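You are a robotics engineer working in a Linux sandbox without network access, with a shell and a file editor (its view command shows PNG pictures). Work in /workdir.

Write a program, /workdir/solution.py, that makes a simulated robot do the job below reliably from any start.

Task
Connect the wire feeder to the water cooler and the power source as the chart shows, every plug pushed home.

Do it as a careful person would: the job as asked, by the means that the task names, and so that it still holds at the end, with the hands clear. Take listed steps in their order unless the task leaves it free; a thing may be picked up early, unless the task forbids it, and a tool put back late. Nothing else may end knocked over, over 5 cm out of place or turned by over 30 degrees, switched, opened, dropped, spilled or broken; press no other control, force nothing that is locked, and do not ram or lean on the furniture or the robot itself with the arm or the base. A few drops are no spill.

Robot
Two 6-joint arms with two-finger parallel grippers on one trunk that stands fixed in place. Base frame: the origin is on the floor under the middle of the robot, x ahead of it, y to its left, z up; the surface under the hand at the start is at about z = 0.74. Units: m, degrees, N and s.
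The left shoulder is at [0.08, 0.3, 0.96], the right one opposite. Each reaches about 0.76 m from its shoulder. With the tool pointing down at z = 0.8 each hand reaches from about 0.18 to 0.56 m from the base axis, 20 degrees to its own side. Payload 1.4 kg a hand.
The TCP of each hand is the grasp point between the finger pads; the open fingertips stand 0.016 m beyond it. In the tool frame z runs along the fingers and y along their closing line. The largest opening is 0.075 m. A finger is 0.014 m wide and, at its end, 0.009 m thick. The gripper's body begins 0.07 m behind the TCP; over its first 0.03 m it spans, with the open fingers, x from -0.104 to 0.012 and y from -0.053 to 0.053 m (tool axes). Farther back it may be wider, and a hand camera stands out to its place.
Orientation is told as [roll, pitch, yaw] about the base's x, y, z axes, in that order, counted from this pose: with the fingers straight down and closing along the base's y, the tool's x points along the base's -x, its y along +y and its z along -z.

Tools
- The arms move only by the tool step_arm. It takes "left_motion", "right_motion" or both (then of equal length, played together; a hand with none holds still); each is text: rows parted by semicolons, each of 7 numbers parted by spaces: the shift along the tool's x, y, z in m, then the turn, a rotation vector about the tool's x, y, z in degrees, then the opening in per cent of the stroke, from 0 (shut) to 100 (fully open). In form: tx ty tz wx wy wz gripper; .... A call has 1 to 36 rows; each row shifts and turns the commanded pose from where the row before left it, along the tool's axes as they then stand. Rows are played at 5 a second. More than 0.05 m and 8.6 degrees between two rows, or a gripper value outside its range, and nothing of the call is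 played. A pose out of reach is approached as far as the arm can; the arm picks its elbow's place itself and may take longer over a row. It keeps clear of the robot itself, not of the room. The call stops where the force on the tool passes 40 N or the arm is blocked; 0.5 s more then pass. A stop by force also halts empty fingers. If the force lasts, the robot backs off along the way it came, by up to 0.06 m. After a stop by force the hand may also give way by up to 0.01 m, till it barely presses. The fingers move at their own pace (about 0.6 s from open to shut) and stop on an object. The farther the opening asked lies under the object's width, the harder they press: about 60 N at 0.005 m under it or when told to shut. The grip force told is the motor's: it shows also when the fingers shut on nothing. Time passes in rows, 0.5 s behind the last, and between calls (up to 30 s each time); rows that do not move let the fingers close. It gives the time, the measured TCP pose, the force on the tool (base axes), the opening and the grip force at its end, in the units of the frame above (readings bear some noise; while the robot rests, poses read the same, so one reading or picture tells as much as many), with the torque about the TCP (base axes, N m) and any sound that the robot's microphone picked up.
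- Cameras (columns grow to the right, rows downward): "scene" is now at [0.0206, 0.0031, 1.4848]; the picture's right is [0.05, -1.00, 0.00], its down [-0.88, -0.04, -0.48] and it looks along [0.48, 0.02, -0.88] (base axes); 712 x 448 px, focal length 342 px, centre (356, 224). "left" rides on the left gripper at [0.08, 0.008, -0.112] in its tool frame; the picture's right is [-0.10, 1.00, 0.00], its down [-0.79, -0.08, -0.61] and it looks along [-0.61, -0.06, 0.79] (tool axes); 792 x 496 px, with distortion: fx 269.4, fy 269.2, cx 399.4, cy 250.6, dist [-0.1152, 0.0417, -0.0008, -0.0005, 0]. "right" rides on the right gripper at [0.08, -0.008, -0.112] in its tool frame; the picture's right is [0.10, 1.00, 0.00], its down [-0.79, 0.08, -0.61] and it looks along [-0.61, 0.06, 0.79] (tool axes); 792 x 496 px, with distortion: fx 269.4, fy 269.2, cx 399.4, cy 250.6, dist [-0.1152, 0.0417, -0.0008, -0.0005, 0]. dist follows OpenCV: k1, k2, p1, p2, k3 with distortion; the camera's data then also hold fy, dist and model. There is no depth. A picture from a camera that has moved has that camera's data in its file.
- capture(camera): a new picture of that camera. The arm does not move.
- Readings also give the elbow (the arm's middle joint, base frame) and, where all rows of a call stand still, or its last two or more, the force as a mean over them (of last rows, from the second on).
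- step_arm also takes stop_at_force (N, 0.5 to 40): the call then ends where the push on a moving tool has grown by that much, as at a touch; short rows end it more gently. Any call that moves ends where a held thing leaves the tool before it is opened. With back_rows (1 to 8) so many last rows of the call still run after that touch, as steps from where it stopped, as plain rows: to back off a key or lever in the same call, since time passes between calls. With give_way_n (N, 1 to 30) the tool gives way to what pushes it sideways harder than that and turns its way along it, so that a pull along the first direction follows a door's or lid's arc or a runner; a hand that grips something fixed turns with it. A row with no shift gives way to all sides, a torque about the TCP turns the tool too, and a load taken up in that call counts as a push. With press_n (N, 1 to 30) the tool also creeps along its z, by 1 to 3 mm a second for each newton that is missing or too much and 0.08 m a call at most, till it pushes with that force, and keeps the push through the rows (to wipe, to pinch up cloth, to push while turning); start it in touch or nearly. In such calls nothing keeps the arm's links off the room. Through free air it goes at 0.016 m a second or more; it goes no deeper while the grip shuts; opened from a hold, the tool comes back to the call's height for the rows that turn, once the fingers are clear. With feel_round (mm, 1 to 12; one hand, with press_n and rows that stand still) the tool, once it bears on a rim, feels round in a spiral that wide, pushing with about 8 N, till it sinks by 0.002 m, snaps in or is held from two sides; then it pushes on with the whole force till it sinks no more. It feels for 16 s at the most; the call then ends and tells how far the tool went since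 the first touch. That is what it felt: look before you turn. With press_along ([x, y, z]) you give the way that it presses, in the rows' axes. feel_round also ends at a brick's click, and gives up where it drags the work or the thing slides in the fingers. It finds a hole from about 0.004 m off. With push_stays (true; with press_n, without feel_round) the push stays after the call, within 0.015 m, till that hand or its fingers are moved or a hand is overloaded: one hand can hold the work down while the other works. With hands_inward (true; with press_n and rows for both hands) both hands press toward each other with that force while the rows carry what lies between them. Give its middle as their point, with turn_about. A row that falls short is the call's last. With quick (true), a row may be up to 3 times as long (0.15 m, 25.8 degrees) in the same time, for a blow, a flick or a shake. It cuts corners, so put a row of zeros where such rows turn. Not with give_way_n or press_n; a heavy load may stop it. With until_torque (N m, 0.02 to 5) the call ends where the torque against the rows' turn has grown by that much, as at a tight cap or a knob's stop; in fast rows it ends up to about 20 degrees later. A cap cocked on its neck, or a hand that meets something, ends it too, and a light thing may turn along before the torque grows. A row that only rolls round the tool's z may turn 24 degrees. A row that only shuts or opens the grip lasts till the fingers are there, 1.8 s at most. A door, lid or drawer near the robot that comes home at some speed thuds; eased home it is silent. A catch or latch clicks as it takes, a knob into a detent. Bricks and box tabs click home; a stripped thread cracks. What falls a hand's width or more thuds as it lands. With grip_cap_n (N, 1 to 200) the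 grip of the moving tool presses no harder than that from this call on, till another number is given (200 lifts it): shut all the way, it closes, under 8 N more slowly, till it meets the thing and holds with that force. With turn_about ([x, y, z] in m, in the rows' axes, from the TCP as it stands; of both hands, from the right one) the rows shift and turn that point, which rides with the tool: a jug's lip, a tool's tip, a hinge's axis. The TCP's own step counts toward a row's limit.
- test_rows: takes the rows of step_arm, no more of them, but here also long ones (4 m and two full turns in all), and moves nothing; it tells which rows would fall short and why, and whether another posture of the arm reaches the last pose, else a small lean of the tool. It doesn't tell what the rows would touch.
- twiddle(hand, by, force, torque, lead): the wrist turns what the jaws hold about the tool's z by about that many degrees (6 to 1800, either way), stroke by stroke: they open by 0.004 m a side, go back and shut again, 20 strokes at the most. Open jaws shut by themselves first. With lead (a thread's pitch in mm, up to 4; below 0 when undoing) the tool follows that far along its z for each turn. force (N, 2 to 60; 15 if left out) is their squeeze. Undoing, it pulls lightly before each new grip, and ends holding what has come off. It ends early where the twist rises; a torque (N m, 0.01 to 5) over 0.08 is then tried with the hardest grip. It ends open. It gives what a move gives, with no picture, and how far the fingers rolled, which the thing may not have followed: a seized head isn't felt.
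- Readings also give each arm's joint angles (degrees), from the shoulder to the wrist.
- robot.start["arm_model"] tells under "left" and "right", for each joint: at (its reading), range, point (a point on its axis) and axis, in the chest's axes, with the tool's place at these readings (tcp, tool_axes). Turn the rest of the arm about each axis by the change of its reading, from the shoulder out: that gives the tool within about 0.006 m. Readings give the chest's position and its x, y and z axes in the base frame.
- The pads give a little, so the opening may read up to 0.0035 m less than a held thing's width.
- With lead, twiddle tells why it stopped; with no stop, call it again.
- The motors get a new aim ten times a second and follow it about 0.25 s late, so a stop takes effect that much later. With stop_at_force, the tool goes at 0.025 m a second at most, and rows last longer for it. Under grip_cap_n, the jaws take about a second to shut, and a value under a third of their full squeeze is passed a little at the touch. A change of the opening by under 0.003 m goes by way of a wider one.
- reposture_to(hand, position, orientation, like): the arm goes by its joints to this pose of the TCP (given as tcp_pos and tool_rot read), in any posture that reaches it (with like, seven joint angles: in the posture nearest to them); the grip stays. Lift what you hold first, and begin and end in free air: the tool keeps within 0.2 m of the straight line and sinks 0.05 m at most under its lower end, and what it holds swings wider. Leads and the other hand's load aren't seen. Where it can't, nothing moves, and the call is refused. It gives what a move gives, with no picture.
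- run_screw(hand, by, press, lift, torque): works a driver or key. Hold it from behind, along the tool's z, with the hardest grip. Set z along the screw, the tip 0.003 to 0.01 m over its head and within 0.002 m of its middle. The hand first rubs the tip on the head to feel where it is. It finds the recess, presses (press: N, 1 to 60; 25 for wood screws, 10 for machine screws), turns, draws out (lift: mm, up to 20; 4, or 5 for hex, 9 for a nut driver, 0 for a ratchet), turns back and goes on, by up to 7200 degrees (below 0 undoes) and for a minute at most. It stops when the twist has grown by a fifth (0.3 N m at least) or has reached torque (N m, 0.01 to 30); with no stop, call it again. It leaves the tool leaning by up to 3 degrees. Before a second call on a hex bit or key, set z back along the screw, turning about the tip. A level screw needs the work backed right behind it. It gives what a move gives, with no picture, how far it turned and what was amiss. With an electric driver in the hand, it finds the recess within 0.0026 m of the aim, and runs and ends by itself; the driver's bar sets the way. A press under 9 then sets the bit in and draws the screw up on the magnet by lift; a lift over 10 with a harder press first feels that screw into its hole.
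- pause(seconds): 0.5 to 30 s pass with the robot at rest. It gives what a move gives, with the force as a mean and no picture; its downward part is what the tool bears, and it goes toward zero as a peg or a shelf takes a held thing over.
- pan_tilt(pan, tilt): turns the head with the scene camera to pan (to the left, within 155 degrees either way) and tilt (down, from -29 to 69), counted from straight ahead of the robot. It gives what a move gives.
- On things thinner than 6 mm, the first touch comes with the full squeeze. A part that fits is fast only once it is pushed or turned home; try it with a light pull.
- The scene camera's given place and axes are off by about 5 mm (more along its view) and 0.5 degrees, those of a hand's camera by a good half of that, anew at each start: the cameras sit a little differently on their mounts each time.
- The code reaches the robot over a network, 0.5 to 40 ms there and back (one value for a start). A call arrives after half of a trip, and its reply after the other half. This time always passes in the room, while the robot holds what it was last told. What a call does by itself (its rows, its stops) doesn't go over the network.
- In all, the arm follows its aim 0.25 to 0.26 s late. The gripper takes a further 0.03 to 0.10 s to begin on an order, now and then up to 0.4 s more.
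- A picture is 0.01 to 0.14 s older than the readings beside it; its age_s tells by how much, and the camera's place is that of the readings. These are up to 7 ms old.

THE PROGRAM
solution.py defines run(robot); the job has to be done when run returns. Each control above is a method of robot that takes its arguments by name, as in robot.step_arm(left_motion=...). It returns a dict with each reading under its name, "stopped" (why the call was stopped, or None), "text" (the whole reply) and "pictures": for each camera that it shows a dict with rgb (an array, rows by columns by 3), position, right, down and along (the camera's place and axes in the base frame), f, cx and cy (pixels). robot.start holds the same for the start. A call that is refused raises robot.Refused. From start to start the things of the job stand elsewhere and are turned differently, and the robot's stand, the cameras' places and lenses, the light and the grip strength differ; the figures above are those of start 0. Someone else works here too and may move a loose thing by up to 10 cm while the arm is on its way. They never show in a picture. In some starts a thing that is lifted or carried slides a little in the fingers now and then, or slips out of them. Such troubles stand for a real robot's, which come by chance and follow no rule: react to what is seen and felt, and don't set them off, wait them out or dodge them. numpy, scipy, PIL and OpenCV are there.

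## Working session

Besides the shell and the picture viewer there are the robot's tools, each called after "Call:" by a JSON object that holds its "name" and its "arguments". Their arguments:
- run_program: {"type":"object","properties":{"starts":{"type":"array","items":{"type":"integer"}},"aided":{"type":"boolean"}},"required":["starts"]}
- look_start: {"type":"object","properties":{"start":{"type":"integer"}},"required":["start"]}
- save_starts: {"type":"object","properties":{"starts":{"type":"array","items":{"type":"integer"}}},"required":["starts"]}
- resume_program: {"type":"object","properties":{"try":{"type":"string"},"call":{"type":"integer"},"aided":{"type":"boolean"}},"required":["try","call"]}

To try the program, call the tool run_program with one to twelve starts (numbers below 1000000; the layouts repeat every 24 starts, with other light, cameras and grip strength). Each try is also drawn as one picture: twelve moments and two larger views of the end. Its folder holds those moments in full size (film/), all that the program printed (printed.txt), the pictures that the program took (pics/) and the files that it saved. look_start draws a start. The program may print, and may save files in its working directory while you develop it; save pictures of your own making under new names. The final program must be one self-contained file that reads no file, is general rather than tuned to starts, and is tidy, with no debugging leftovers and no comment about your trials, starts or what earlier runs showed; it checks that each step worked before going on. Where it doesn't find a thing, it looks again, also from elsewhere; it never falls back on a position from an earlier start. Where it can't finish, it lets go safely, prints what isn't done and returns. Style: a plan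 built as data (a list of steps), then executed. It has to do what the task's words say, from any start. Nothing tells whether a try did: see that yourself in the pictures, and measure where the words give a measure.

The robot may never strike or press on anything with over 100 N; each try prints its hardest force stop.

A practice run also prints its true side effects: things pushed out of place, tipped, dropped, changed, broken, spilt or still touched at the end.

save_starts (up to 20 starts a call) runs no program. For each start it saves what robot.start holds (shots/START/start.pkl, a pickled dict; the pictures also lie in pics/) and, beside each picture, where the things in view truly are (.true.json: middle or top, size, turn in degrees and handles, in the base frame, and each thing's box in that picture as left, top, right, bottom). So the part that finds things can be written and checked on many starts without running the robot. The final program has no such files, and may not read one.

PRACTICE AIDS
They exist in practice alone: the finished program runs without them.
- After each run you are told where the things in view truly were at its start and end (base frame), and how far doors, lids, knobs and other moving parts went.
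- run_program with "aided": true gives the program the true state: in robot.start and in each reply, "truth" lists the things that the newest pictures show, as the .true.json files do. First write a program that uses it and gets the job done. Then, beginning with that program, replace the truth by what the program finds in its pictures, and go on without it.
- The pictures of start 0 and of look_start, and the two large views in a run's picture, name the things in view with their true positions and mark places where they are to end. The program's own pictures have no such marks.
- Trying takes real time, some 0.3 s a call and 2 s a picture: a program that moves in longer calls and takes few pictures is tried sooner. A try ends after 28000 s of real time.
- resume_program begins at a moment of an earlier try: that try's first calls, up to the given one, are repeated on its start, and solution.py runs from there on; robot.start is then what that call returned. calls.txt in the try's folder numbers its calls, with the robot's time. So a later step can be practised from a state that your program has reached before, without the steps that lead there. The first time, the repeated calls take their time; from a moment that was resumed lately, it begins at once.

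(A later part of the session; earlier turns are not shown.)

Call:
{"name": "run_program", "arguments": {"starts": [1,2,3,5,7,9,10,22], "aided": true}}

```text
start 1: the program ran to its end; ended at 933 s after 549 calls; force stops 5, the hardest at 47 N; side effects: hook black lead is still touched; picture: runs/019_start1/film.png
truly, at the start (base frame, m): blue hose middle [0.431, 0.104, 0.746]; blue plug middle [0.42, 0.352, 0.749], turned -179.0 degrees; blue plug middle [0.441, -0.144, 0.749], turned 178.0 degrees; red hose middle [0.346, 0.027, 0.746]; red plug middle [0.358, 0.274, 0.749], turned 175.0 degrees; red plug middle [0.334, -0.221, 0.749], turned 176.0 degrees; green hose middle [0.359, -0.133, 0.746]; green plug middle [0.366, 0.115, 0.749], turned 8.0 degrees; green plug middle [0.351, -0.382, 0.749], turned 178.0 degrees; grey lead middle [0.301, -0.054, 0.746]; grey plug middle [0.305, 0.197, 0.752], turned 180.0 degrees; grey plug middle [0.301, -0.305, 0.752], turned 0.0 degrees; black lead middle [0.235, 0.0, 0.748]; black plug middle [0.241, 0.26, 0.753], turned -2.0 degrees; black plug middle [0.229, -0.261, 0.753], turned 179.0 degrees; water cooler middle [0.61, 0.25, 0.861], turned -90.0 degrees
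truly, at the end (base frame, m): blue hose middle [0.36, 0.199, 0.779]; blue plug middle [0.473, 0.291, 0.794], turned 78.0 degrees; blue plug middle [0.49, 0.096, 0.794], turned 99.0 degrees; red hose middle [0.357, 0.108, 0.81]; red plug middle [0.475, 0.21, 0.794], turned -103.0 degrees; red plug middle [0.485, 0.039, 0.852], turned -74.0 degrees; green hose middle [0.282, -0.117, 0.764]; green plug middle [0.151, 0.081, 0.729], turned -122.0 degrees; green plug middle [0.476, -0.23, 0.794], turned 91.0 degrees; grey lead middle [0.351, -0.182, 0.839]; grey plug middle [0.487, -0.07, 0.853], turned -93.0 degrees; grey plug middle [0.469, -0.291, 0.854], turned 46.0 degrees; water cooler middle [0.61, 0.25, 0.861], turned -90.0 degrees; power source middle [0.634, -0.29, 0.871], turned -89.0 degrees
TIMEOUT
seated 7 missing ['red/f', 'green/f', 'black/f', 'black/p'] setbacks 14 real 2011 cpu 198

start 2: the program ran to its end; ended at 920 s after 550 calls; force stops 5, the hardest at 56 N; side effects: none; picture: runs/019_start2/film.png
truly, at the start (base frame, m): blue hose middle [0.465, 0.042, 0.746]; blue plug middle [0.466, 0.29, 0.749], turned 2.0 degrees; blue plug middle [0.449, -0.205, 0.749], turned 176.0 degrees; red hose middle [0.342, 0.0, 0.746]; red plug middle [0.368, 0.247, 0.749], turned 169.0 degrees; red plug middle [0.316, -0.247, 0.749], turned 172.0 degrees; green hose middle [0.359, -0.273, 0.746]; green plug middle [0.361, -0.025, 0.749], turned 174.0 degrees; green plug middle [0.357, -0.522, 0.749], turned 178.0 degrees; grey lead middle [0.296, -0.244, 0.746]; grey plug middle [0.3, 0.007, 0.752], turned 180.0 degrees; grey plug middle [0.295, -0.495, 0.752], turned 0.0 degrees; black lead middle [0.258, -0.119, 0.748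]; black plug middle [0.278, 0.142, 0.753], turned -5.0 degrees; black plug middle [0.238, -0.379, 0.753], turned 176.0 degrees; water cooler middle [0.602, 0.133, 0.861], turned -89.0 degrees
truly, at the end (base frame, m): blue hose middle [0.343, 0.081, 0.769]; blue plug middle [0.466, 0.171, 0.794], turned 88.0 degrees; blue plug middle [0.464, -0.005, 0.794], turned 93.0 degrees; red hose middle [0.304, -0.046, 0.763]; red plug middle [0.468, 0.09, 0.794], turned -84.0 degrees; red plug middle [0.183, -0.24, 0.748], turned 156.0 degrees; green hose middle [0.341, -0.172, 0.767]; green plug middle [0.327, 0.064, 0.751], turned -64.0 degrees; green plug middle [0.476, -0.338, 0.794], turned 108.0 degrees; grey lead middle [0.347, -0.273, 0.811]; grey plug middle [0.458, -0.168, 0.853], turned 83.0 degrees; grey plug middle [0.463, -0.4, 0.853], turned 93.0 degrees; black lead middle [0.223, -0.261, 0.724]; black plug middle [0.453, -0.225, 0.795], turned 88.0 degrees; water cooler middle [0.602, 0.133, 0.861], turned -89.0 degrees; power source middle [0.625, -0.42, 0.871], turned -97.0 degrees
TIMEOUT
seated 8 missing ['red/f', 'green/f', 'grey/f', 'black/f', 'black/p'] setbacks 13 real 2021 cpu 189

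start 3: the program ran to its end; ended at 985 s after 548 calls; force stops 4, the hardest at 50 N; side effects: none; picture: runs/019_start3/film.png
truly, at the start (base frame, m): blue hose middle [0.388, 0.061, 0.748]; blue plug middle [0.316, 0.299, 0.75], turned -160.0 degrees; blue plug middle [0.45, -0.179, 0.749], turned 11.0 degrees; red hose middle [0.325, -0.009, 0.748]; red plug middle [0.422, 0.218, 0.749], turned 154.0 degrees; red plug middle [0.258, -0.248, 0.749], turned -13.0 degrees; green hose middle [0.342, 0.223, 0.752]; green plug middle [0.294, 0.467, 0.749], turned -167.0 degrees; green plug middle [0.398, -0.019, 0.749], turned 15.0 degrees; grey lead middle [0.323, -0.006, 0.746]; grey plug middle [0.297, 0.244, 0.752], turned -173.0 degrees; grey plug middle [0.343, -0.256, 0.752], turned 4.0 degrees; black lead middle [0.235, -0.14, 0.748]; black plug middle [0.232, 0.121, 0.753], turned -179.0 degrees; black plug middle [0.238, -0.401, 0.753], turned 1.0 degrees; water cooler middle [0.61, 0.25, 0.861], turned -90.0 degrees
truly, at the end (base frame, m): blue hose middle [0.34, 0.207, 0.777]; blue plug middle [0.475, 0.29, 0.794], turned 84.0 degrees; blue plug middle [0.449, 0.098, 0.794], turned 93.0 degrees; red hose middle [0.337, 0.121, 0.814]; red plug middle [0.475, 0.21, 0.794], turned 93.0 degrees; red plug middle [0.451, 0.042, 0.854], turned -76.0 degrees; green hose middle [0.247, -0.039, 0.721]; green plug middle [0.454, -0.013, 0.794], turned -86.0 degrees; grey lead middle [0.361, -0.166, 0.813]; grey plug middle [0.451, -0.068, 0.854], turned 97.0 degrees; grey plug middle [0.503, -0.271, 0.854], turned 72.0 degrees; black lead middle [0.22, -0.118, 0.723]; black plug middle [0.451, -0.123, 0.795], turned 94.0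 degrees; water cooler middle [0.61, 0.25, 0.861], turned -90.0 degrees; power source middle [0.657, -0.322, 0.871], turned -109.0 degrees; wire feeder middle [0.603, -0.007, 0.861], turned -88.0 degrees
TIMEOUT
seated 8 missing ['green/p', 'black/p'] setbacks 15 real 2037 cpu 260

start 5: the program ran to its end; ended at 922 s after 531 calls; force stops 5, the hardest at 48 N; side effects: hook red lead b on the floor; picture: runs/019_start5/film.png
truly, at the start (base frame, m): blue hose middle [0.42, 0.037, 0.748]; blue plug middle [0.403, 0.284, 0.749], turned 4.0 degrees; blue plug middle [0.428, -0.211, 0.749], turned -179.0 degrees; red hose middle [0.317, 0.017, 0.746]; red plug middle [0.308, 0.265, 0.749], turned 177.0 degrees; red plug middle [0.325, -0.231, 0.749], turned -180.0 degrees; green hose middle [0.411, -0.127, 0.746]; green plug middle [0.462, 0.116, 0.749], turned 165.0 degrees; green plug middle [0.38, -0.373, 0.749], turned 176.0 degrees; grey lead middle [0.308, -0.217, 0.746]; grey plug middle [0.293, 0.034, 0.752], turned -176.0 degrees; grey plug middle [0.326, -0.467, 0.752], turned 4.0 degrees; black lead middle [0.248, -0.134, 0.748]; black plug middle [0.248, 0.127, 0.753], turned 0.0 degrees; black plug middle [0.248, -0.395, 0.753], turned -180.0 degrees; water cooler middle [0.607, 0.188, 0.861], turned -91.0 degrees
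truly, at the end (base frame, m): blue hose middle [0.294, 0.133, 0.773]; blue plug middle [0.472, 0.228, 0.794], turned -78.0 degrees; blue plug middle [0.32, 0.001, 0.75], turned 5.0 degrees; green hose middle [0.344, -0.102, 0.764]; green plug middle [0.269, 0.128, 0.749], turned -167.0 degrees; green plug middle [0.503, -0.266, 0.795], turned 71.0 degrees; grey lead middle [0.303, -0.232, 0.746]; grey plug middle [0.274, 0.017, 0.752], turned 11.0 degrees; grey plug middle [0.31, -0.483, 0.752], turned -179.0 degrees; black lead middle [0.247, -0.134, 0.748]; black plug middle [0.245, 0.127, 0.753], turned 0.0 degrees; black plug middle [0.246, -0.395, 0.753], turned 180.0 degrees; water cooler middle [0.607, 0.188, 0.861], turned -90.0 degrees; power source middle [0.636, -0.37, 0.871], turned -106.0 degrees; wire feeder middle [0.625, -0.065, 0.861], turned -90.0 degrees
TIMEOUT
seated 3 missing ['blue/f', 'red/f', 'red/c', 'green/f', 'grey/f', 'grey/p', 'black/f', 'black/p'] setbacks 21 real 2004 cpu 188

start 7: the program ran to its end; ended at 970 s after 596 calls; force stops 0; side effects: hook black lead b on the floor; picture: runs/019_start7/film.png
truly, at the start (base frame, m): blue hose middle [0.455, 0.242, 0.746]; blue plug middle [0.426, 0.488, 0.749], turned 180.0 degrees; blue plug middle [0.484, -0.005, 0.749], turned -175.0 degrees; red hose middle [0.392, 0.086, 0.746]; red plug middle [0.379, 0.333, 0.749], turned 177.0 degrees; red plug middle [0.404, -0.162, 0.749], turned -179.0 degrees; green hose middle [0.454, -0.12, 0.746]; green plug middle [0.425, 0.127, 0.749], turned -179.0 degrees; green plug middle [0.483, -0.367, 0.749], turned -175.0 degrees; grey lead middle [0.339, -0.104, 0.746]; grey plug middle [0.345, 0.147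, 0.752], turned 179.0 degrees; grey plug middle [0.337, -0.355, 0.752], turned -1.0 degrees; black lead middle [0.288, -0.027, 0.748]; black plug middle [0.287, 0.235, 0.753], turned 0.0 degrees; black plug middle [0.288, -0.288, 0.753], turned -180.0 degrees; water cooler middle [0.679, 0.292, 0.861], turned -93.0 degrees
truly, at the end (base frame, m): blue hose middle [0.42, 0.267, 0.776]; blue plug middle [0.547, 0.34, 0.794], turned -57.0 degrees; blue plug middle [0.53, 0.149, 0.794], turned 91.0 degrees; red hose middle [0.417, 0.166, 0.813]; red plug middle [0.543, 0.26, 0.794], turned -87.0 degrees; red plug middle [0.526, 0.093, 0.855], turned 90.0 degrees; green hose middle [0.293, -0.125, 0.735]; green plug middle [0.512, -0.184, 0.794], turned 92.0 degrees; grey lead middle [0.39, -0.129, 0.832]; grey plug middle [0.518, -0.017, 0.854], turned 85.0 degrees; grey plug middle [0.507, -0.246, 0.854], turned 124.0 degrees; black plug middle [0.402, -0.177, 0.014], turned 105.0 degrees; power source middle [0.672, -0.24, 0.871], turned -88.0 degrees; water cooler middle [0.679, 0.292, 0.861], turned -93.0 degrees
TIMEOUT
seated 7 missing ['green/f', 'black/f', 'black/p'] setbacks 13 real 2008 cpu 186

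start 9: the program ran to its end; ended at 1005 s after 560 calls; force stops 0; side effects: hook black lead a on the floor; picture: runs/019_start9/film.png
truly, at the start (base frame, m): blue hose middle [0.403, 0.211, 0.746]; blue plug middle [0.375, 0.458, 0.749], turned -175.0 degrees; blue plug middle [0.43, -0.035, 0.749], turned -178.0 degrees; red hose middle [0.327, 0.077, 0.746]; red plug middle [0.302, 0.323, 0.749], turned -180.0 degrees; red plug middle [0.352, -0.17, 0.749], turned -176.0 degrees; green hose middle [0.371, -0.18, 0.746]; green plug middle [0.371, 0.068, 0.749], turned 174.0 degrees; green plug middle [0.37, -0.429, 0.749], turned 178.0 degrees; grey lead middle [0.3, -0.117, 0.746]; grey plug middle [0.298, 0.134, 0.752], turned -179.0 degrees; grey plug middle [0.306, -0.368, 0.752], turned 1.0 degrees; black lead middle [0.247, -0.131, 0.748]; black plug middle [0.246, 0.13, 0.753], turned 0.0 degrees; black plug middle [0.248, -0.392, 0.753], turned -180.0 degrees; water cooler middle [0.61, 0.25, 0.861], turned -90.0 degrees
truly, at the end (base frame, m): blue hose middle [0.349, 0.193, 0.772]; blue plug middle [0.475, 0.29, 0.794], turned 87.0 degrees; blue plug middle [0.469, 0.096, 0.794], turned 95.0 degrees; red hose middle [0.298, 0.074, 0.766]; red plug middle [0.475, 0.209, 0.794], turned -87.0 degrees; red plug middle [0.144, -0.095, 0.74], turned 119.0 degrees; green hose middle [0.366, -0.115, 0.776]; green plug middle [0.475, -0.013, 0.794], turned 78.0 degrees; green plug middle [0.504, -0.227, 0.795], turned -129.0 degrees; grey lead middle [0.354, -0.169, 0.831]; grey plug middle [0.472, -0.068, 0.854], turned 89.0 degrees; grey plug middle [0.485, -0.286, 0.854], turned 84.0 degrees; water cooler middle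 [0.61, 0.25, 0.861], turned -90.0 degrees; power source middle [0.643, -0.323, 0.871], turned -103.0 degrees; wire feeder middle [0.624, -0.006, 0.861], turned -87.0 degrees
TIMEOUT
seated 8 missing ['red/f', 'black/f', 'black/p'] setbacks 18 real 2022 cpu 258

start 10: the program ran to its end; ended at 984 s after 591 calls; force stops 1, the hardest at 43 N; side effects: hook black lead b on the floor; picture: runs/019_start10/film.png
truly, at the start (base frame, m): blue hose middle [0.453, -0.247, 0.748]; blue plug middle [0.506, -0.005, 0.749], turned 168.0 degrees; blue plug middle [0.407, -0.491, 0.749], turned -11.0 degrees; red hose middle [0.351, -0.001, 0.749]; red plug middle [0.389, 0.243, 0.749], turned -3.0 degrees; red plug middle [0.272, -0.234, 0.753], turned 162.0 degrees; green hose middle [0.453, -0.166, 0.746]; green plug middle [0.425, 0.08, 0.749], turned 5.0 degrees; green plug middle [0.49, -0.412, 0.749], turned -173.0 degrees; grey lead middle [0.368, -0.087, 0.746]; grey plug middle [0.341, 0.162, 0.752], turned -178.0 degrees; grey plug middle [0.394, -0.336, 0.752], turned 0.0 degrees; black lead middle [0.291, -0.192, 0.748]; black plug middle [0.293, 0.069, 0.753], turned -179.0 degrees; black plug middle [0.29, -0.453, 0.753], turned -180.0 degrees; water cooler middle [0.66, 0.2, 0.861], turned -90.0 degrees
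truly, at the end (base frame, m): blue hose middle [0.391, 0.144, 0.783]; blue plug middle [0.526, 0.24, 0.794], turned -91.0 degrees; blue plug middle [0.506, 0.041, 0.794], turned -89.0 degrees; red hose middle [0.393, 0.072, 0.802]; red plug middle [0.526, 0.16, 0.794], turned 89.0 degrees; red plug middle [0.507, -0.013, 0.854], turned 90.0 degrees; green hose middle [0.403, -0.183, 0.78]; green plug middle [0.508, -0.068, 0.794], turned -90.0 degrees; green plug middle [0.544, -0.287, 0.794], turned -91.0 degrees; grey lead middle [0.395, -0.235, 0.827]; grey plug middle [0.502, -0.124, 0.854], turned 67.0 degrees; grey plug middle [0.535, -0.348, 0.854], turned -99.0 degrees; black lead middle [0.232, -0.207, 0.033]; water cooler middle [0.66, 0.2, 0.861], turned -90.0 degrees; power source middle [0.698, -0.355, 0.871], turned -93.0 degrees; wire feeder middle [0.657, -0.068, 0.861], turned -90.0 degrees
TIMEOUT
seated 8 missing ['black/f', 'black/p'] setbacks 10 real 2023 cpu 201

start 22: the program ran to its end; ended at 862 s after 467 calls; force stops 6, the hardest at 54 N; side effects: hook grey lead b on the floor; hook grey lead a is still touched; hook black lead b is still touched; picture: runs/019_start22/film.png
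truly, at the start (base frame, m): blue hose middle [0.388, 0.17, 0.747]; blue plug middle [0.354, 0.416, 0.749], turned -170.0 degrees; blue plug middle [0.407, -0.077, 0.749], turned 0.0 degrees; red hose middle [0.309, 0.022, 0.747]; red plug middle [0.3, 0.27, 0.749], turned -175.0 degrees; red plug middle [0.309, -0.226, 0.749], turned -11.0 degrees; green hose middle [0.322, -0.115, 0.748]; green plug middle [0.365, 0.124, 0.75], turned -48.0 degrees; green plug middle [0.345, -0.36, 0.749], turned -169.0 degrees; grey lead middle [0.232, -0.089, 0.748]; grey plug middle [0.345, 0.134, 0.752], turned -32.0 degrees; grey plug middle [0.164, -0.328, 0.752], turned 174.0 degrees; black lead middle [0.301, 0.11, 0.757]; black plug middle [0.142, 0.317, 0.753], turned 36.0 degrees; black plug middle [0.448, -0.105, 0.755], turned -145.0 degrees; water cooler middle [0.554, 0.294, 0.861], turned -91.0 degrees
truly, at the end (base frame, m): blue hose middle [0.313, 0.237, 0.784]; blue plug middle [0.42, 0.336, 0.795], turned -90.0 degrees; blue plug middle [0.458, 0.149, 0.794], turned -99.0 degrees; red hose middle [0.289, 0.157, 0.76]; red plug middle [0.476, 0.194, 0.758], turned -43.0 degrees; green hose middle [0.323, -0.063, 0.782]; green plug middle [0.453, 0.039, 0.794], turned -92.0 degrees; green plug middle [0.44, -0.179, 0.795], turned -94.0 degrees; black plug middle [0.147, 0.192, 0.766], turned -46.0 degrees; water cooler middle [0.554, 0.294, 0.861], turned -91.0 degrees; power source middle [0.592, -0.252, 0.871], turned -94.0 degrees; wire feeder middle [0.602, 0.031, 0.861], turned -93.0 degrees
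TIMEOUT
seated 5 missing ['blue/f', 'red/f', 'red/c', 'grey/f', 'grey/p', 'black/f', 'black/p'] setbacks 17 real 2025 cpu 212
```

```bash
cd /workdir; ls; ls dev; wc src/*; cat src/p1_model.py
```

```text
dev
old
pics
runs
shots
solution.py
src
start0
__pycache__
a.txt
b.txt
ba0.pkl
ba0.py
build.py
c.txt
c1.pkl
c1.py
c2.pkl
c2.py
c2h.pkl
c2h.txt
c2l.pkl
c2s.pkl
c2s.txt
c3.py
c4.py
cam.py
chart.png
d.txt
e1.py
e10.py
e1_013.pkl
e2.pkl
e2.py
e3.py
e3_014_start1.pkl
e3_014_start2.pkl
e3_014_start3.pkl
e3_014_start4.pkl
e4.py
e5.py
e6.py
e7.py
e8.py
e9.py
f0.py
f1.py
f2.py
f3.py
f4.py
fixes1.pkl
g.png
g2.png
grid.py
grid0.png
grid1.png
grid2.png
grid3.png
harness.py
hv.py
ih.pkl
ih.py
ih2.py
kin.py
last.py
lay.py
mean_left.png
mean_right.png
mount.pkl
pl.py
sm.py
sol.py
st.py
t1.py
t2.py
t3.py
t4.py
t5.py
tl.py
trk.py
tw.py
views.pkl
w1.py
w2.py
x1.py
x2.py
x2v.py
x3.py
xl.py
zoom.py
  296  1574 11469 src/p1_model.py
  189  1253  9962 src/p2_view.py
  235  1376 11859 src/p3_calib.py
  233  1574 13014 src/p4_leads.py
  187  1037  9574 src/p5_motion.py
  152   965  7727 src/p6_holds.py
  415  2130 19836 src/p7_job.py
 1707  9909 83441 total
"""Connect the wire feeder to the water cooler and the power source as the chart shows.

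The job is a list of steps (see make_plan), one for each plug. Lengths are in metres and angles in
radians. The arms' readings are some degrees off, so every picture of the machines' front panels
also refines a calibration, and all planning is done in the calibrated frame.
"""
from dataclasses import dataclass, field, replace

import cv2
import numpy as np
from scipy.sparse.csgraph import dijkstra
from scipy.spatial.transform import Rotation

MM = 1e-3
DEG = np.pi / 180
UP = np.array([0.0, 0.0, 1.0])

# ------------------------------------------------------------------------------ the things

TABLE = 0.74
SOCKET_ROW = TABLE + 0.055
WALL = 0.32  # from the middle of the cooler to the bench's left end

# The chart: each lead joins two sockets, which are ringed in its colour.
CHART = {
    "blue": (("feeder", "IN"), ("cooler", "OUT")),
    "red": (("feeder", "OUT"), ("cooler", "IN")),
    "green": (("feeder", "GAS"), ("power", "GAS")),
    "grey": (("feeder", "CTRL"), ("power", "CTRL")),
    "black": (("feeder", "PLUS"), ("power", "PLUS")),
}


@dataclass
class Design:
    """A machine. Places on its front panel are in mm: to the right of its middle, and above its
    lower row of sockets."""
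    width: float
    depth: float
    top: float
    paint: str
    sockets: dict
    screws: tuple
    band: tuple
    prints: tuple = ()
    knobs: tuple = ()


MACHINES = {
    "cooler": Design(0.17, 0.24, 0.94, "blue", {"blue": (-40, 0), "red": (40, 0)},
                     screws=(72, -33, 99.5), band=(-78, 78, 111, 137),
                     prints=tuple((-56, 56, v - 2.3, v + 2.3) for v in (56, 65, 74.2, 83.3, 92.3))),
    "feeder": Design(0.29, 0.27, 0.94, "",
                     {"blue": (-110, 0), "red": (-55, 60), "green": (0, 0), "grey": (55, 60),
                      "black": (110, 0)},
                     screws=(131, -33, 99), band=(-136.5, 136.5, 110, 136.5)),
    "power": Design(0.20, 0.30, 0.96, "red", {"green": (-62, 0), "grey": (0, 60), "black": (62, 0)},
                    screws=(86, -33, 118), band=(-92, 92, 127.7, 155),
                    prints=((-75.6, -31.4, 95.3, 116.4),), knobs=((56, 103),)),
}
RING_RADIUS = 19.3 * MM


@dataclass
class Lead:
    """A lead and how its plugs are held. The parts of a plug run from its tip backward, each as
    (start, end, radius at the start, radius at the end, look) in mm; the last is the cable."""
    parts: tuple
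    radius: float
    pin: float
    hold_at: float
    lean: float

    @property
    def length(self):
        return self.parts[-1][0] * MM

    @property
    def cable_radius(self):
        return self.parts[-1][2] * MM

    @property
    def look(self):
        return self.parts[-1][4]


def hose(colour):
    return Lead(((0, 14, 3.5, 3.5, "brass"), (14, 23, 8.3, 8.3, "brass"), (23, 56, 9, 9, colour),
                 (56, 68, 4.5, 4.5, colour)), 9 * MM, 14 * MM, 53 * MM, 47 * DEG)


LEADS = {
    "blue": hose("blue"),
    "red": hose("red"),
    "green": hose("green"),
    "grey": Lead(((0, 14, 8.5, 8.5, "neutral"), (14, 46, 11.7, 11.7, "light"), (46, 62, 8.5, 6, "dark"),
                  (62, 74, 4.5, 4.5, "light")), 12 * MM, 14 * MM, 50 * MM, 48.5 * DEG),
    "black": Lead(((0, 20, 6, 6, "brass"), (20, 64, 12.5, 12.5, "dark"), (64, 82, 9.7, 6.5, "dark"),
                   (82, 94, 5, 5, "dark")), 13 * MM, 20 * MM, 62 * MM, 46 * DEG),
}
CABLE_LENGTH = 0.444

# ------------------------------------------------------------------------------ geometry


def unit(v):
    return v / np.linalg.norm(v, axis=-1, keepdims=True)


def spin(axis, angle):
    """Rotation matrices about one coordinate axis."""
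    angle = np.asarray(angle, float)
    i, j = (axis + 1) % 3, (axis + 2) % 3
    m = np.zeros(angle.shape + (3, 3))
    m[..., axis, axis] = 1
    m[..., i, i] = m[..., j, j] = np.cos(angle)
    m[..., j, i] = np.sin(angle)
    m[..., i, j] = -np.sin(angle)
    return m


def turn(vector):
    return Rotation.from_rotvec(vector).as_matrix()


def turn_vector(matrix):
    return Rotation.from_matrix(matrix).as_rotvec()


def apply(axes, v):
    return (axes @ np.asarray(v, float)[..., None])[..., 0]


def grid(*ranges):
    """All combinations of the given values, one to a row."""
    return np.stack(np.meshgrid(*ranges, indexing="ij"), -1).reshape(-1, len(ranges))


@dataclass
class Pose:
    """A place and three axes (the matrix's columns), or an array of them."""
    at: np.ndarray
    axes: np.ndarray

    def __post_init__(self):
        if self.at.shape != self.axes.shape[:-1]:
            shape = np.broadcast_shapes(self.at.shape, self.axes.shape[:-1])
            self.at, self.axes = np.broadcast_to(self.at, shape), np.broadcast_to(self.axes, shape + (3,))

    def __matmul__(self, other):
        return Pose(self.at + apply(self.axes, other.at), self.axes @ other.axes)

    def __getitem__(self, index):
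        return Pose(self.at[index], self.axes[index])

    def inverse(self):
        back = np.swapaxes(self.axes, -1, -2)
        return Pose(-apply(back, self.at), back)

    def points(self, local):
        return self.at[..., None, :] + np.asarray(local, float) @ np.swapaxes(self.axes, -1, -2)

    def moved(self, shift):
        return Pose(self.at + shift, self.axes)

    def nudged(self, twist):
        """Shifted and turned by six numbers in its own axes."""
        return self @ Pose(np.asarray(twist, float)[..., :3], turn(np.asarray(twist, float)[..., 3:]))

    def toward(self, other, share):
        share = np.asarray(share, float)[..., None]
        return Pose(self.at + share * (other.at - self.at),
                    self.axes @ turn(share * turn_vector(self.axes.T @ other.axes)))

    @property
    def ahead(self):
        return self.axes[..., 0]

    @property
    def heading(self):
        return np.arctan2(self.axes[..., 1, 0], self.axes[..., 0, 0])


def level(x, y, z, heading):
    x, y, z, heading = np.broadcast_arrays(x, y, z, heading)
    return Pose(np.stack([x, y, z], -1).astype(float), spin(2, heading))


def on_panel(places):
    """Panel places (mm) in the panel's frame, whose x points into the machine."""
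    places = np.asarray(places, float) * MM
    return np.stack([0 * places[..., 0], -places[..., 0], places[..., 1]], -1)


def tool_axes(heading, lean, roll=0.0):
    """Fingers down, leaning toward the heading and rolled about it; the jaws close across it."""
    return spin(2, heading) @ spin(0, roll) @ spin(1, np.pi - np.asarray(lean, float))


@dataclass
class Box:
    pose: Pose
    low: tuple
    high: tuple

    def distance(self, points):
        middle, half = np.add(self.high, self.low) / 2, np.subtract(self.high, self.low) / 2
        out = np.abs((points - self.pose.at) @ self.pose.axes - middle) - half
        return np.linalg.norm(np.maximum(out, 0), axis=-1) + np.minimum(out.max(-1), 0)

    def hit_by(self, origin, rays):
        """How far each ray goes before it enters the box (infinite if it misses)."""
        origin = (origin - self.pose.at) @ self.pose.axes
        rays = rays @ self.pose.axes + 1e-9
        a, b = (self.low - origin) / rays, (self.high - origin) / rays
        enter, leave = np.minimum(a, b).max(-1), np.maximum(a, b).min(-1)
        return np.where((enter < leave) & (enter > 0), enter, np.inf)


# ------------------------------------------------------------------------------ the robot

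SIDES = {"left": 1, "right": -1}
STROKE = 0.075
UPPER_ARM, FOREARM, FOREARM_BEND, WRIST_LINK = 0.26405, 0.25224, 13.76 * DEG, 0.0741
WRIST_TO_TCP = np.array([0.0441, 0.0, 0.1662])
JOINT_RANGE = np.array([[-140, 140], [-88, 118], [2, 175], [-88, 88], [2, 178], [-118, 118]]) * DEG
JOINT_STIFFNESS = np.array([400, 400, 400, 20, 20, 20])
BASE = level(0, 0, 0, 0)
TRUNK = (Box(BASE, (-0.09, -0.44, 0.805), (0.16, 0.44, 0.862)),
         Box(BASE, (-0.12, -0.12, 0.0), (0.10, 0.12, 0.81)),
         Box(BASE, (-0.12, -0.05, 0.86), (0.03, 0.05, 1.40)))
SHOULDERS = tuple(Box(level(0.06, 0.3 * way, 0.86, 0), (-0.05, -0.05, 0), (0.06, 0.05, 0.1)) for way in (-1, 1))

# Balls (x, y, z, radius in mm, tool frame) that fill one finger, from its pad, and the gripper.
FINGER_BALLS = MM * np.array([
    (0, 4, 11, 7), (-2, 7, -10, 9), (-22, 6, -10, 8), (-4, 12, -36, 12), (-28, 12, -36, 12),
    (-50, 8, -34, 9), (-1, 17, -56, 9), (-45, 17, -56, 9), (-70, 8, -47, 8), (-93, 5, -56, 8),
    (-93, 18, -56, 8)])
GRIPPER_BALLS = MM * np.array(
    [(x, y, -74, 11) for x in (-6, -35, -64, -92) for y in (-43, -15, 15, 43)]
    + [(-88, 0, -92, 16), (-44, 0, -105, 30), (-44, 0, -140, 30), (-44, 0, -175, 30),
       (20, 0, -118, 8), (50, 0, -118, 8), (85, 0, -118, 16)])
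WRIST_BALLS = MM * np.array(
    [(x, 22 * np.cos(a), 22 * np.sin(a), 16) for x in (-60, -88) for a in np.arange(6) * np.pi / 3]
    + [(-45, 0, -40, 22), (0, -15, -74, 36), (0, 15, -74, 36)])


def skeleton(side, q):
    """The shoulder, the forearm's frame at the elbow, the wrist's frame and the tool."""
    q1, q2, q3, q4, q5, q6 = np.moveaxis(np.asarray(q, float), -1, 0)
    plane = spin(2, -q1)
    shoulder = np.array([0.06, 0.3 * SIDES[side], 0.96]) + 0.02 * plane[..., 0]
    elbow = Pose(shoulder + UPPER_ARM * (plane @ spin(1, q2))[..., 2], plane @ spin(1, q2 + q3))
    wrist_axes = plane @ spin(1, q2 + q3 + q4)
    wrist = Pose(elbow.at + FOREARM * (plane @ spin(1, q2 + q3 - FOREARM_BEND))[..., 2]
                 + WRIST_LINK * wrist_axes[..., 2], wrist_axes)
    axes = wrist_axes @ spin(0, np.pi / 2 - q5) @ spin(2, -q6)
    return shoulder, elbow, wrist, Pose(wrist.at + axes @ WRIST_TO_TCP, axes)


def forward(side, q):
    return skeleton(side, q)[-1]


def backward(side, tool):
    """The joint angles for a tool pose, elbow up; not-a-number where it is too far away."""
    wrist = tool.at - tool.axes @ WRIST_TO_TCP - [0.06, 0.3 * SIDES[side], 0.96]
    azimuth = np.arctan2(wrist[..., 1], wrist[..., 0])
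    m = spin(2, -azimuth) @ tool.axes
    pitch = np.arctan2(m[..., 0, 2], m[..., 2, 2]) % (2 * np.pi)
    out = np.hypot(wrist[..., 0], wrist[..., 1]) - 0.02 - WRIST_LINK * np.sin(pitch)
    up = wrist[..., 2] - WRIST_LINK * np.cos(pitch)
    with np.errstate(invalid="ignore"):
        bend = np.arccos((out ** 2 + up ** 2 - UPPER_ARM ** 2 - FOREARM ** 2) / (2 * UPPER_ARM * FOREARM))
    q2 = np.arctan2(out, up) - np.arctan2(FOREARM * np.sin(bend), UPPER_ARM + FOREARM * np.cos(bend))
    q3 = bend + FOREARM_BEND
    return np.stack([-azimuth, q2, q3, pitch - q2 - q3, np.pi / 2 + np.arcsin(np.clip(m[..., 1, 2], -1, 1)),
                     -np.arctan2(m[..., 1, 0], m[..., 1, 1])], -1)


def hand_balls(opening):
    finger = FINGER_BALLS + [0, opening / 2, 0, 0]
    return np.vstack([finger, finger * [1, -1, 1, 1], GRIPPER_BALLS])


def arm_balls(side, q, opening):
    """Centres and radii of balls that fill an arm: the hand's first, the upper arm's last."""
    shoulder, elbow, wrist, tool = skeleton(side, q)
    hand = hand_balls(opening)
    forearm = [(-0.06, 0, z) for z in (0.2, 0.15, 0.1, 0.05)] + [(-0.02, 0, 0)]
    upper = shoulder[..., None, :] + np.array([[0.8], [0.6], [0.4], [0.2]]) * (elbow.at - shoulder)[..., None, :]
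    centres = [tool.points(hand[:, :3]), wrist.points(WRIST_BALLS[:, :3]), elbow.points(forearm), upper]
    radii = [hand[:, 3], WRIST_BALLS[:, 3], [0.035, 0.035, 0.038, 0.055, 0.068], [0.04] * 4]
    return np.concatenate(centres, -2), np.concatenate(radii)
```

```bash
cd /workdir; cat src/p5_motion.py src/p6_holds.py
```

```text
# ------------------------------------------------------------------------------ moving the arms

PARKED = np.array([0, 0, 86, 72, 90, 0]) * DEG
JOINT_LEVER = np.array([0.4, 0.45, 0.35, 0.25, 0.2, 0.12])
ROW_SHIFT, ROW_TURN = 0.048, 8.4 * DEG
FINGER_COUNT = 2 * len(FINGER_BALLS)


class Setback(Exception):
    """Something did not work out; the step can be tried again."""


def other(side):
    return "left" if side == "right" else "right"


def rows_needed(start, end):
    cosine = (np.sum(start.axes * end.axes, (-2, -1)) - 1) / 2
    return np.maximum(np.linalg.norm(end.at - start.at, axis=-1) / ROW_SHIFT,
                      np.arccos(np.clip(cosine, -1, 1)) / ROW_TURN)


class Body:
    """The robot's readings and commands. Its poses are as the arms read them, not calibrated."""

    def __init__(self, robot):
        self.robot = robot
        self.popped = False
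        self.note(robot.start)
        self.aim = dict(self.read)
        self.grip = {side: STROKE for side in SIDES}

    def note(self, reply):
        self.read, self.opening, self.force = {}, {}, {}
        for side in SIDES:
            turned = Rotation.from_euler("xyz", reply[side + "_tool_rot"], degrees=True).as_matrix()
            self.read[side] = Pose(np.array(reply[side + "_tcp_pos"], float), turned @ np.diag([-1.0, 1, -1]))
            self.opening[side] = float(reply[side + "_opening"])
            self.force[side] = np.array(reply[side + "_contact_force"], float)
        self.heard = " ".join(line for line in reply["text"].splitlines() if line.startswith("heard"))
        self.popped |= "pop" in self.heard

    def play(self, side, poses, pace=1.0, rest=0, **options):
        """Takes the commanded pose along straight lines through the poses, then rests for some rows."""
        rows = []
        for pose in poses:
            count = max(1, int(np.ceil(rows_needed(self.aim[side], pose) / pace)))
            line = self.aim[side].toward(pose, np.linspace(0, 1, count + 1))
            steps = line[:-1].inverse() @ line[1:]
            rows += list(np.column_stack([steps.at, turn_vector(steps.axes) / DEG]))
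            self.aim[side] = pose
        rows += [np.zeros(6)] * rest
        opening = min(100 * self.grip[side] / STROKE, 100)
        for first in range(0, len(rows), 36):
            text = ";".join(" ".join(f"{value:.5f}" for value in (*row, opening)) for row in rows[first:first + 36])
            try:
                reply = self.robot.step_arm(**{side + "_motion": text}, **options)
            except self.robot.Refused as refusal:
                self.aim[side] = self.read[side]
                raise Setback(f"a move was refused: {refusal}") from refusal
            self.note(reply)
            if reply["stopped"]:
                self.aim[side] = self.read[side]
                raise Setback(f"the {side} arm stopped: {reply['stopped']}")

    def move(self, side, poses, **options):
        """Like play, but counted from where the tool has got to, which takes out its lag."""
        self.aim[side] = self.read[side]
        self.play(side, poses, **options)

    def set_grip(self, side, opening):
        self.grip[side] = opening
        self.play(side, [], rest=2)


class Room:
    """What one arm has to keep clear of: firm things, and the leads that hang from their sockets."""

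    def __init__(self, side, calibration, body, seated):
        self.side, self.calibration, self.seated = side, calibration, seated
        self.firm = [*calibration.boxes(seated), *TRUNK, *SHOULDERS,
                     Box(calibration.panel("cooler"), (-0.5, WALL + 0.02, -1), (1, 1, 1))]
        self.leads = []
        for colour, machine in seated:
            socket = calibration.socket(machine, colour)
            ends = socket.inverse().points([calibration.socket(name, c).at for c, name in seated if c == colour])[:, 1] / 2
            self.leads.append(Box(socket, (-0.22, min(ends.min(), 0) - 0.02, -0.2), (0, max(ends.max(), 0) + 0.02, 0.005)))
        far = other(side)
        self.far_centres, self.far_radii = calibration.balls(
            far, calibration.true_joints(far, body.read[far]), body.opening[far])

    def clearance(self, q, opening):
        """The least gap between the arm and anything firm. A joint near its limit counts as a gap too."""
        known = np.nan_to_num(q)
        centres, radii = self.calibration.balls(self.side, known, opening)
        gap = np.min([box.distance(centres) for box in self.firm], 0)
        for centre, radius in zip(self.far_centres[FINGER_COUNT::2], self.far_radii[FINGER_COUNT::2]):
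            gap = np.minimum(gap, np.linalg.norm(centres - centre, axis=-1) - radius - 0.03)
        gap[..., -len(WRIST_BALLS) - 9:] -= 0.006
        gap[..., -2:] += 0.05
        over_bench = centres[..., 2] - TABLE + 0.03 * (np.arange(len(radii)) < FINGER_COUNT)
        read = self.calibration.read_joints(self.side, known)
        to_limit = 0.15 * np.minimum(read - JOINT_RANGE[:, 0], JOINT_RANGE[:, 1] - read).min(-1)
        return np.where(np.isnan(q).any(-1), -1, np.minimum((np.minimum(gap, over_bench) - radii).min(-1), to_limit))

    def clearance_at(self, tools, opening):
        return self.clearance(self.calibration.joints(self.side, tools), opening)

    def clearance_of_leads(self, q, opening, tip=None):
        """The least gap between the leads, hanging or lying, and the hand or the lead that it carries."""
        def gap(points):
            return np.min([points[..., 2] - TABLE - 0.025] + [box.distance(points) for box in self.leads], 0)

        centres, radii = self.calibration.balls(self.side, q, opening)
        least = (gap(centres) - radii).min(-1)
        return least if tip is None else np.minimum(least, gap(self.calibration.tool(self.side, q).points([tip]))[..., 0] - 0.04)

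    def route(self, start, goal, opening, tip=None, tether=None):
        """Joint angles, a row apart, along a clear way that rises out of the leads and sinks among them upright.

        The tip of a held plug (tool frame) is kept clear too. A tether (place, length) keeps the tool near that place.
        """
        def gaps(q):
            known = np.nan_to_num(q)
            tools = self.calibration.tool(self.side, known)
            firm = self.clearance(q, opening)
            if tip is not None:
                tips = tools.points([tip])[:, 0]
                firm = np.min([firm, tips[:, 2] - TABLE] + [box.distance(tips) - 0.008 for box in self.firm], 0)
            slack = np.ones(len(q)) if tether is None else tether[1] - np.linalg.norm(tools.at - tether[0], axis=-1)
            return np.stack([firm, self.clearance_of_leads(known, opening, tip) + 0.01, slack], -1)

        def climb_out(q):
            """The way straight up from these joint angles, as far as it is clear and is needed."""
            line = self.calibration.joints(self.side, self.calibration.tool(self.side, q).moved(np.arange(15)[:, None] * 0.01 * UP))
            gap = gaps(line)
            fine = (gap >= np.minimum(gap[0] - 0.003, 0.012))[:, ::2].all(1) & np.r_[True, gap[:-1, 1] < 0.02]
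            return np.vstack([q, line[1:np.argmin(np.r_[fine, False])][::-4][::-1]])

        rise, descent = climb_out(start), climb_out(goal)[::-1]
        corners = np.vstack([rise, self.detour(rise[-1], descent[0], gaps), descent])
        return np.vstack([self.rows_between(a, b) for a, b in zip(corners[:-1], corners[1:])])

    def detour(self, start, goal, gaps):
        """Corners between two sets of joint angles that keep the gaps open; at a pinch, all but that to the leads."""
        def distance(a, b):
            return np.linalg.norm((a - b) * JOINT_LEVER, axis=-1)

        ends = np.array([start, goal])
        at_ends = gaps(ends)

        def clear(q, kinds):
            wanted = np.minimum((at_ends + 0.1 * distance(q[:, None], ends)[..., None]).min(1) - 0.003, 0.02)
            return (gaps(q) >= wanted - [0, 0.007, 0])[:, kinds].all(1)

        for kinds in (slice(None), slice(None, None, 2)):
            share = RANDOM.uniform(size=(300, 1))
            vias = start + share * (goal - start)
            vias += RANDOM.uniform(0, 0.8, (300, 1)) ** 2 * (PARKED - vias) * [0, 1, 1, 1, 0, 0]
            vias += RANDOM.uniform(0.01, 0.06, (300, 1)) * RANDOM.normal(size=(300, 6)) / JOINT_LEVER
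            nodes = np.vstack([ends, vias[clear(vias, kinds)][:70]])
            cost = distance(nodes[:, None], nodes) + 0.02
            checked = set()
            for _ in range(250):
                onward = dijkstra(cost, indices=1, return_predecessors=True)[1]
                if onward[0] < 0:
                    break
                chain = [0]
                while chain[-1] != 1:
                    chain.append(onward[chain[-1]])
                for a, b in set(zip(chain[:-1], chain[1:])) - checked:
                    if not clear(np.linspace(nodes[a], nodes[b], int(cost[a, b] / 0.015) + 2), kinds).all():
                        cost[a, b] = cost[b, a] = np.inf
                        break
                    checked.add((a, b))
                else:
                    return nodes[chain[1:-1]]
        raise Setback(f"the {self.side} arm has no clear way")

    def rows_between(self, start, end):
        line = np.linspace(start, end, 60)
        tools = forward(self.side, line)
        rows = np.r_[0, np.cumsum(rows_needed(tools[:-1], tools[1:]) + 1e-9)]
        marks = np.linspace(0, rows[-1], int(rows[-1] / 0.9) + 2)[1:]
        return start + np.interp(marks, rows, np.linspace(0, 1, 60))[:, None] * (end - start)


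# ------------------------------------------------------------------------------ choosing holds

ENOUGH_ROOM = 0.002
PLENTY_OF_ROOM = 0.014
RESTING_BEND = 0.085


def grasp(spine, radius, lean, roll):
    """The tool that holds a lying lead there, with a fingertip on the bench, and the tool lifted from there."""
    axes = tool_axes(spine.heading, lean, roll)
    upward = (spin(2, spine.heading) @ spin(0, roll))[..., 2]
    height = 0.003 * np.abs(axes[..., 2, 0]) + (radius + 0.003) * np.abs(axes[..., 2, 1]) - 0.017 * axes[..., 2, 2]
    tool = Pose(spine.at + ((TABLE + height - spine.at[..., 2]) / upward[..., 2])[..., None] * upward, axes)
    return tool, tool.moved(0.065 * upward - 0.012 * spine.ahead)


def open_for(radius):
    return 2 * radius + 0.013


@dataclass
class Hold:
    """A way to take a lead off the bench: by its plug, ready for a socket, or to lay it down at another place.

    The spine is the pose on the lead between the fingers, so far behind the plug's tip. A tether (place, length)
    tells where the lead's other end is fixed, and how far from there the hand may go.
    """
    side: str
    colour: str
    sighting: Sighting
    spine: Pose
    behind: float
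    radius: float
    lean: float
    roll: float
    merit: float
    tether: tuple = None
    place: Pose = None

    @property
    def lead(self):
        return LEADS[self.colour]

    def tools_at(self, spine):
        return grasp(spine, self.radius, self.lean, self.roll)


def other_machine(colour, machine):
    return next(name for name, _ in CHART[colour] if name != machine)


def onward(calibration, colour, machine):
    """1 if the lead's other socket is to the left of that in this machine, else -1."""
    far_socket = calibration.socket(other_machine(colour, machine), colour)
    return np.sign((calibration.socket(machine, colour).inverse() @ far_socket).at[1])


def resting_curve(calibration, colour, machine, lengths):
    """Poses, so far along the cable, of a lead that sits in this machine and bends round toward its other one."""
    lead, way = LEADS[colour], onward(calibration, colour, machine)
    angle = np.minimum(lengths / RESTING_BEND, np.pi / 2)
    back = lead.length - lead.pin + RESTING_BEND * np.sin(angle)
    aside = lengths + RESTING_BEND * (1 - np.cos(angle) - angle)
    return calibration.socket(machine, colour) @ level(-back, way * aside, 0, np.pi - way * angle)


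def nominal_plug(lead, roll=0.0):
    """Where a plug lies in the tool's frame when it is held ready."""
    tool, _ = grasp(level(0, 0, TABLE + lead.radius, 0), lead.radius, lead.lean, roll)
    return tool.inverse() @ Pose(np.array([lead.hold_at, 0, TABLE + lead.radius]), spin(0, roll))


def room_to_grasp(room, spine, radius, lean, roll):
    tool, above = grasp(spine, radius, lean, roll)
    opening = open_for(np.max(radius))
    return np.minimum(np.minimum(room.clearance_at(tool, opening), room.clearance_at(above, opening)), PLENTY_OF_ROOM)


def plugging_pose(room, lead, socket, held):
    """The socket, rolled about its axis so that the hand has most room, and how much that is."""
    rolls = np.arange(-50, 51, 5) * DEG
    mouths = socket @ Pose(np.zeros(3), spin(0, rolls))
    gap = np.min([room.clearance_at(mouths.moved(depth * socket.ahead) @ held.inverse(), opening)
                  for depth, opening in ((lead.pin, open_for(lead.radius)), (-0.04, 2 * lead.radius))], 0)
    gap[np.isnan(room.calibration.joints(room.side, mouths.moved(0.04 * socket.ahead) @ held.inverse())).any(1)] = -1
    best = np.argmax(np.minimum(gap, PLENTY_OF_ROOM) - 0.006 * np.abs(rolls))
    return mouths[best], gap[best]


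def ready_holds(room, colour, sighting, socket, anchor):
    """The holds from which a plug can be pushed into a socket."""
    lead = LEADS[colour]
    rolls = np.arange(-30, 31, 7.5) * DEG
    spine = sighting.plug @ level(-lead.hold_at, 0, 0, 0)
    gap = room_to_grasp(room, spine, lead.radius, lead.lean, rolls)
    merit = (gap - 0.012 * np.abs(rolls) - 0.008 * sighting.bench.clutter(lead, spine, lead.radius)
             - 0.03 * (np.linalg.norm(socket.at[:2] - [0.06, 0.3 * SIDES[room.side]]) - 0.5))
    tether = None if anchor is None else (anchor, CABLE_LENGTH + lead.length - lead.hold_at - 0.03)
    return [Hold(room.side, colour, sighting, spine, lead.hold_at, lead.radius, lead.lean, rolls[i], merit[i], tether)
            for i in np.flatnonzero(gap > ENOUGH_ROOM)]


def moving_holds(room, colour, sighting, anchor, rests_in):
    """The holds for laying a lead's end on its resting curve from a machine or, with none, near where it is."""
    lead = LEADS[colour]
    body_end = max(part[1] for part in lead.parts if part[2] * MM > 0.9 * lead.radius) * MM
    on_body = sighting.behind < body_end - 0.004
    usable = np.flatnonzero(sighting.shown & (on_body | (sighting.behind > lead.length + 0.015)))
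    usable = np.r_[usable[:8], usable[8:24:2]]
    index, flip, lean, roll = grid(usable, (0, np.pi), np.arange(-20, 41, 20) * DEG, np.arange(-30, 31, 15) * DEG).T
    index = index.astype(int)
    spine = sighting.spine[index] @ level(0, 0, 0, flip)
    radius = np.where(on_body, lead.radius, lead.cable_radius)[index]
    lengths = CABLE_LENGTH + lead.length - sighting.behind[index] - 0.02
    if anchor is not None:
        lengths = np.where(on_body[index], lengths, np.linalg.norm(spine.at - anchor, axis=1))
    gap = room_to_grasp(room, spine, radius, lean, roll)
    merit = (gap - 0.014 * np.abs(roll) - 0.002 * np.abs(lean) - 0.05 * sighting.behind[index]
             - 0.015 * sighting.bench.clutter(lead, spine, radius) - 0.03)
    place = spine
    if rests_in:
        place = resting_curve(room.calibration, colour, rests_in, lengths) @ level(0, 0, 0, flip)
        merit += 0.3 * room_to_grasp(room, place, radius, lean, roll).clip(-0.06, 0)
    return [Hold(room.side, colour, sighting, spine[i], sighting.behind[index[i]], radius[i], lean[i], roll[i], merit[i],
                 None if anchor is None else (anchor, lengths[i]), place[i]) for i in np.flatnonzero(gap > ENOUGH_ROOM)]


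def best_place(hold, rooms, takers):
    """A free place near the hold's own, where one of the takers can then hold the plug ready; or None."""
    lead, room = hold.lead, rooms[hold.side]
    steps = np.arange(-0.24, 0.241, 0.024)
    dx, dy, swing = grid(steps, steps, np.arange(-90, 91, 15) * DEG).T
    spines = hold.place @ level(dx, dy, hold.spine.at[2] - hold.place.at[2], swing)
    plugs = spines @ hold.spine.inverse() @ hold.sighting.plug
    grips = plugs @ level(-lead.hold_at, 0, 0, 0)
    open_bench = Box(room.calibration.panel("cooler"), (-0.19, -0.9, -1), (-0.06, WALL - 0.03, 1))
    merit = (-0.05 * np.hypot(dx, dy) - 0.006 * np.abs(swing) - 0.15 * open_bench.distance(plugs.at).clip(0)
             - 0.15 * open_bench.distance(spines.at).clip(0)
             - (0.02 - np.min([box.distance(plugs.at) for box in room.firm], 0)).clip(0)
             - 0.3 * (0.03 - np.linalg.norm(spines.at - hold.spine.at, axis=1)).clip(0))
    merit[spines.ahead @ hold.spine.ahead < np.cos(125 * DEG)] = -1
    if hold.tether:
        merit[np.linalg.norm(spines.at - hold.tether[0], axis=1) > hold.tether[1]] = -1
    keep = np.argsort(-merit)[:700]
    spines, grips, merit = spines[keep], grips[keep], merit[keep]
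    merit += np.max([room_to_grasp(rooms[side], grips, lead.radius, lead.lean, 0.0).clip(-0.03) for side in takers], 0)
    merit -= 0.005 * sum(hold.sighting.bench.clutter(lead, grips, radius) for radius in (0.0, 0.012, 0.024))
    gap = room_to_grasp(room, spines, hold.radius, hold.lean, hold.roll)
    merit += np.where(gap > ENOUGH_ROOM, gap, -1)
    return spines[np.argmax(merit)] if merit.max() > -0.5 else None
```

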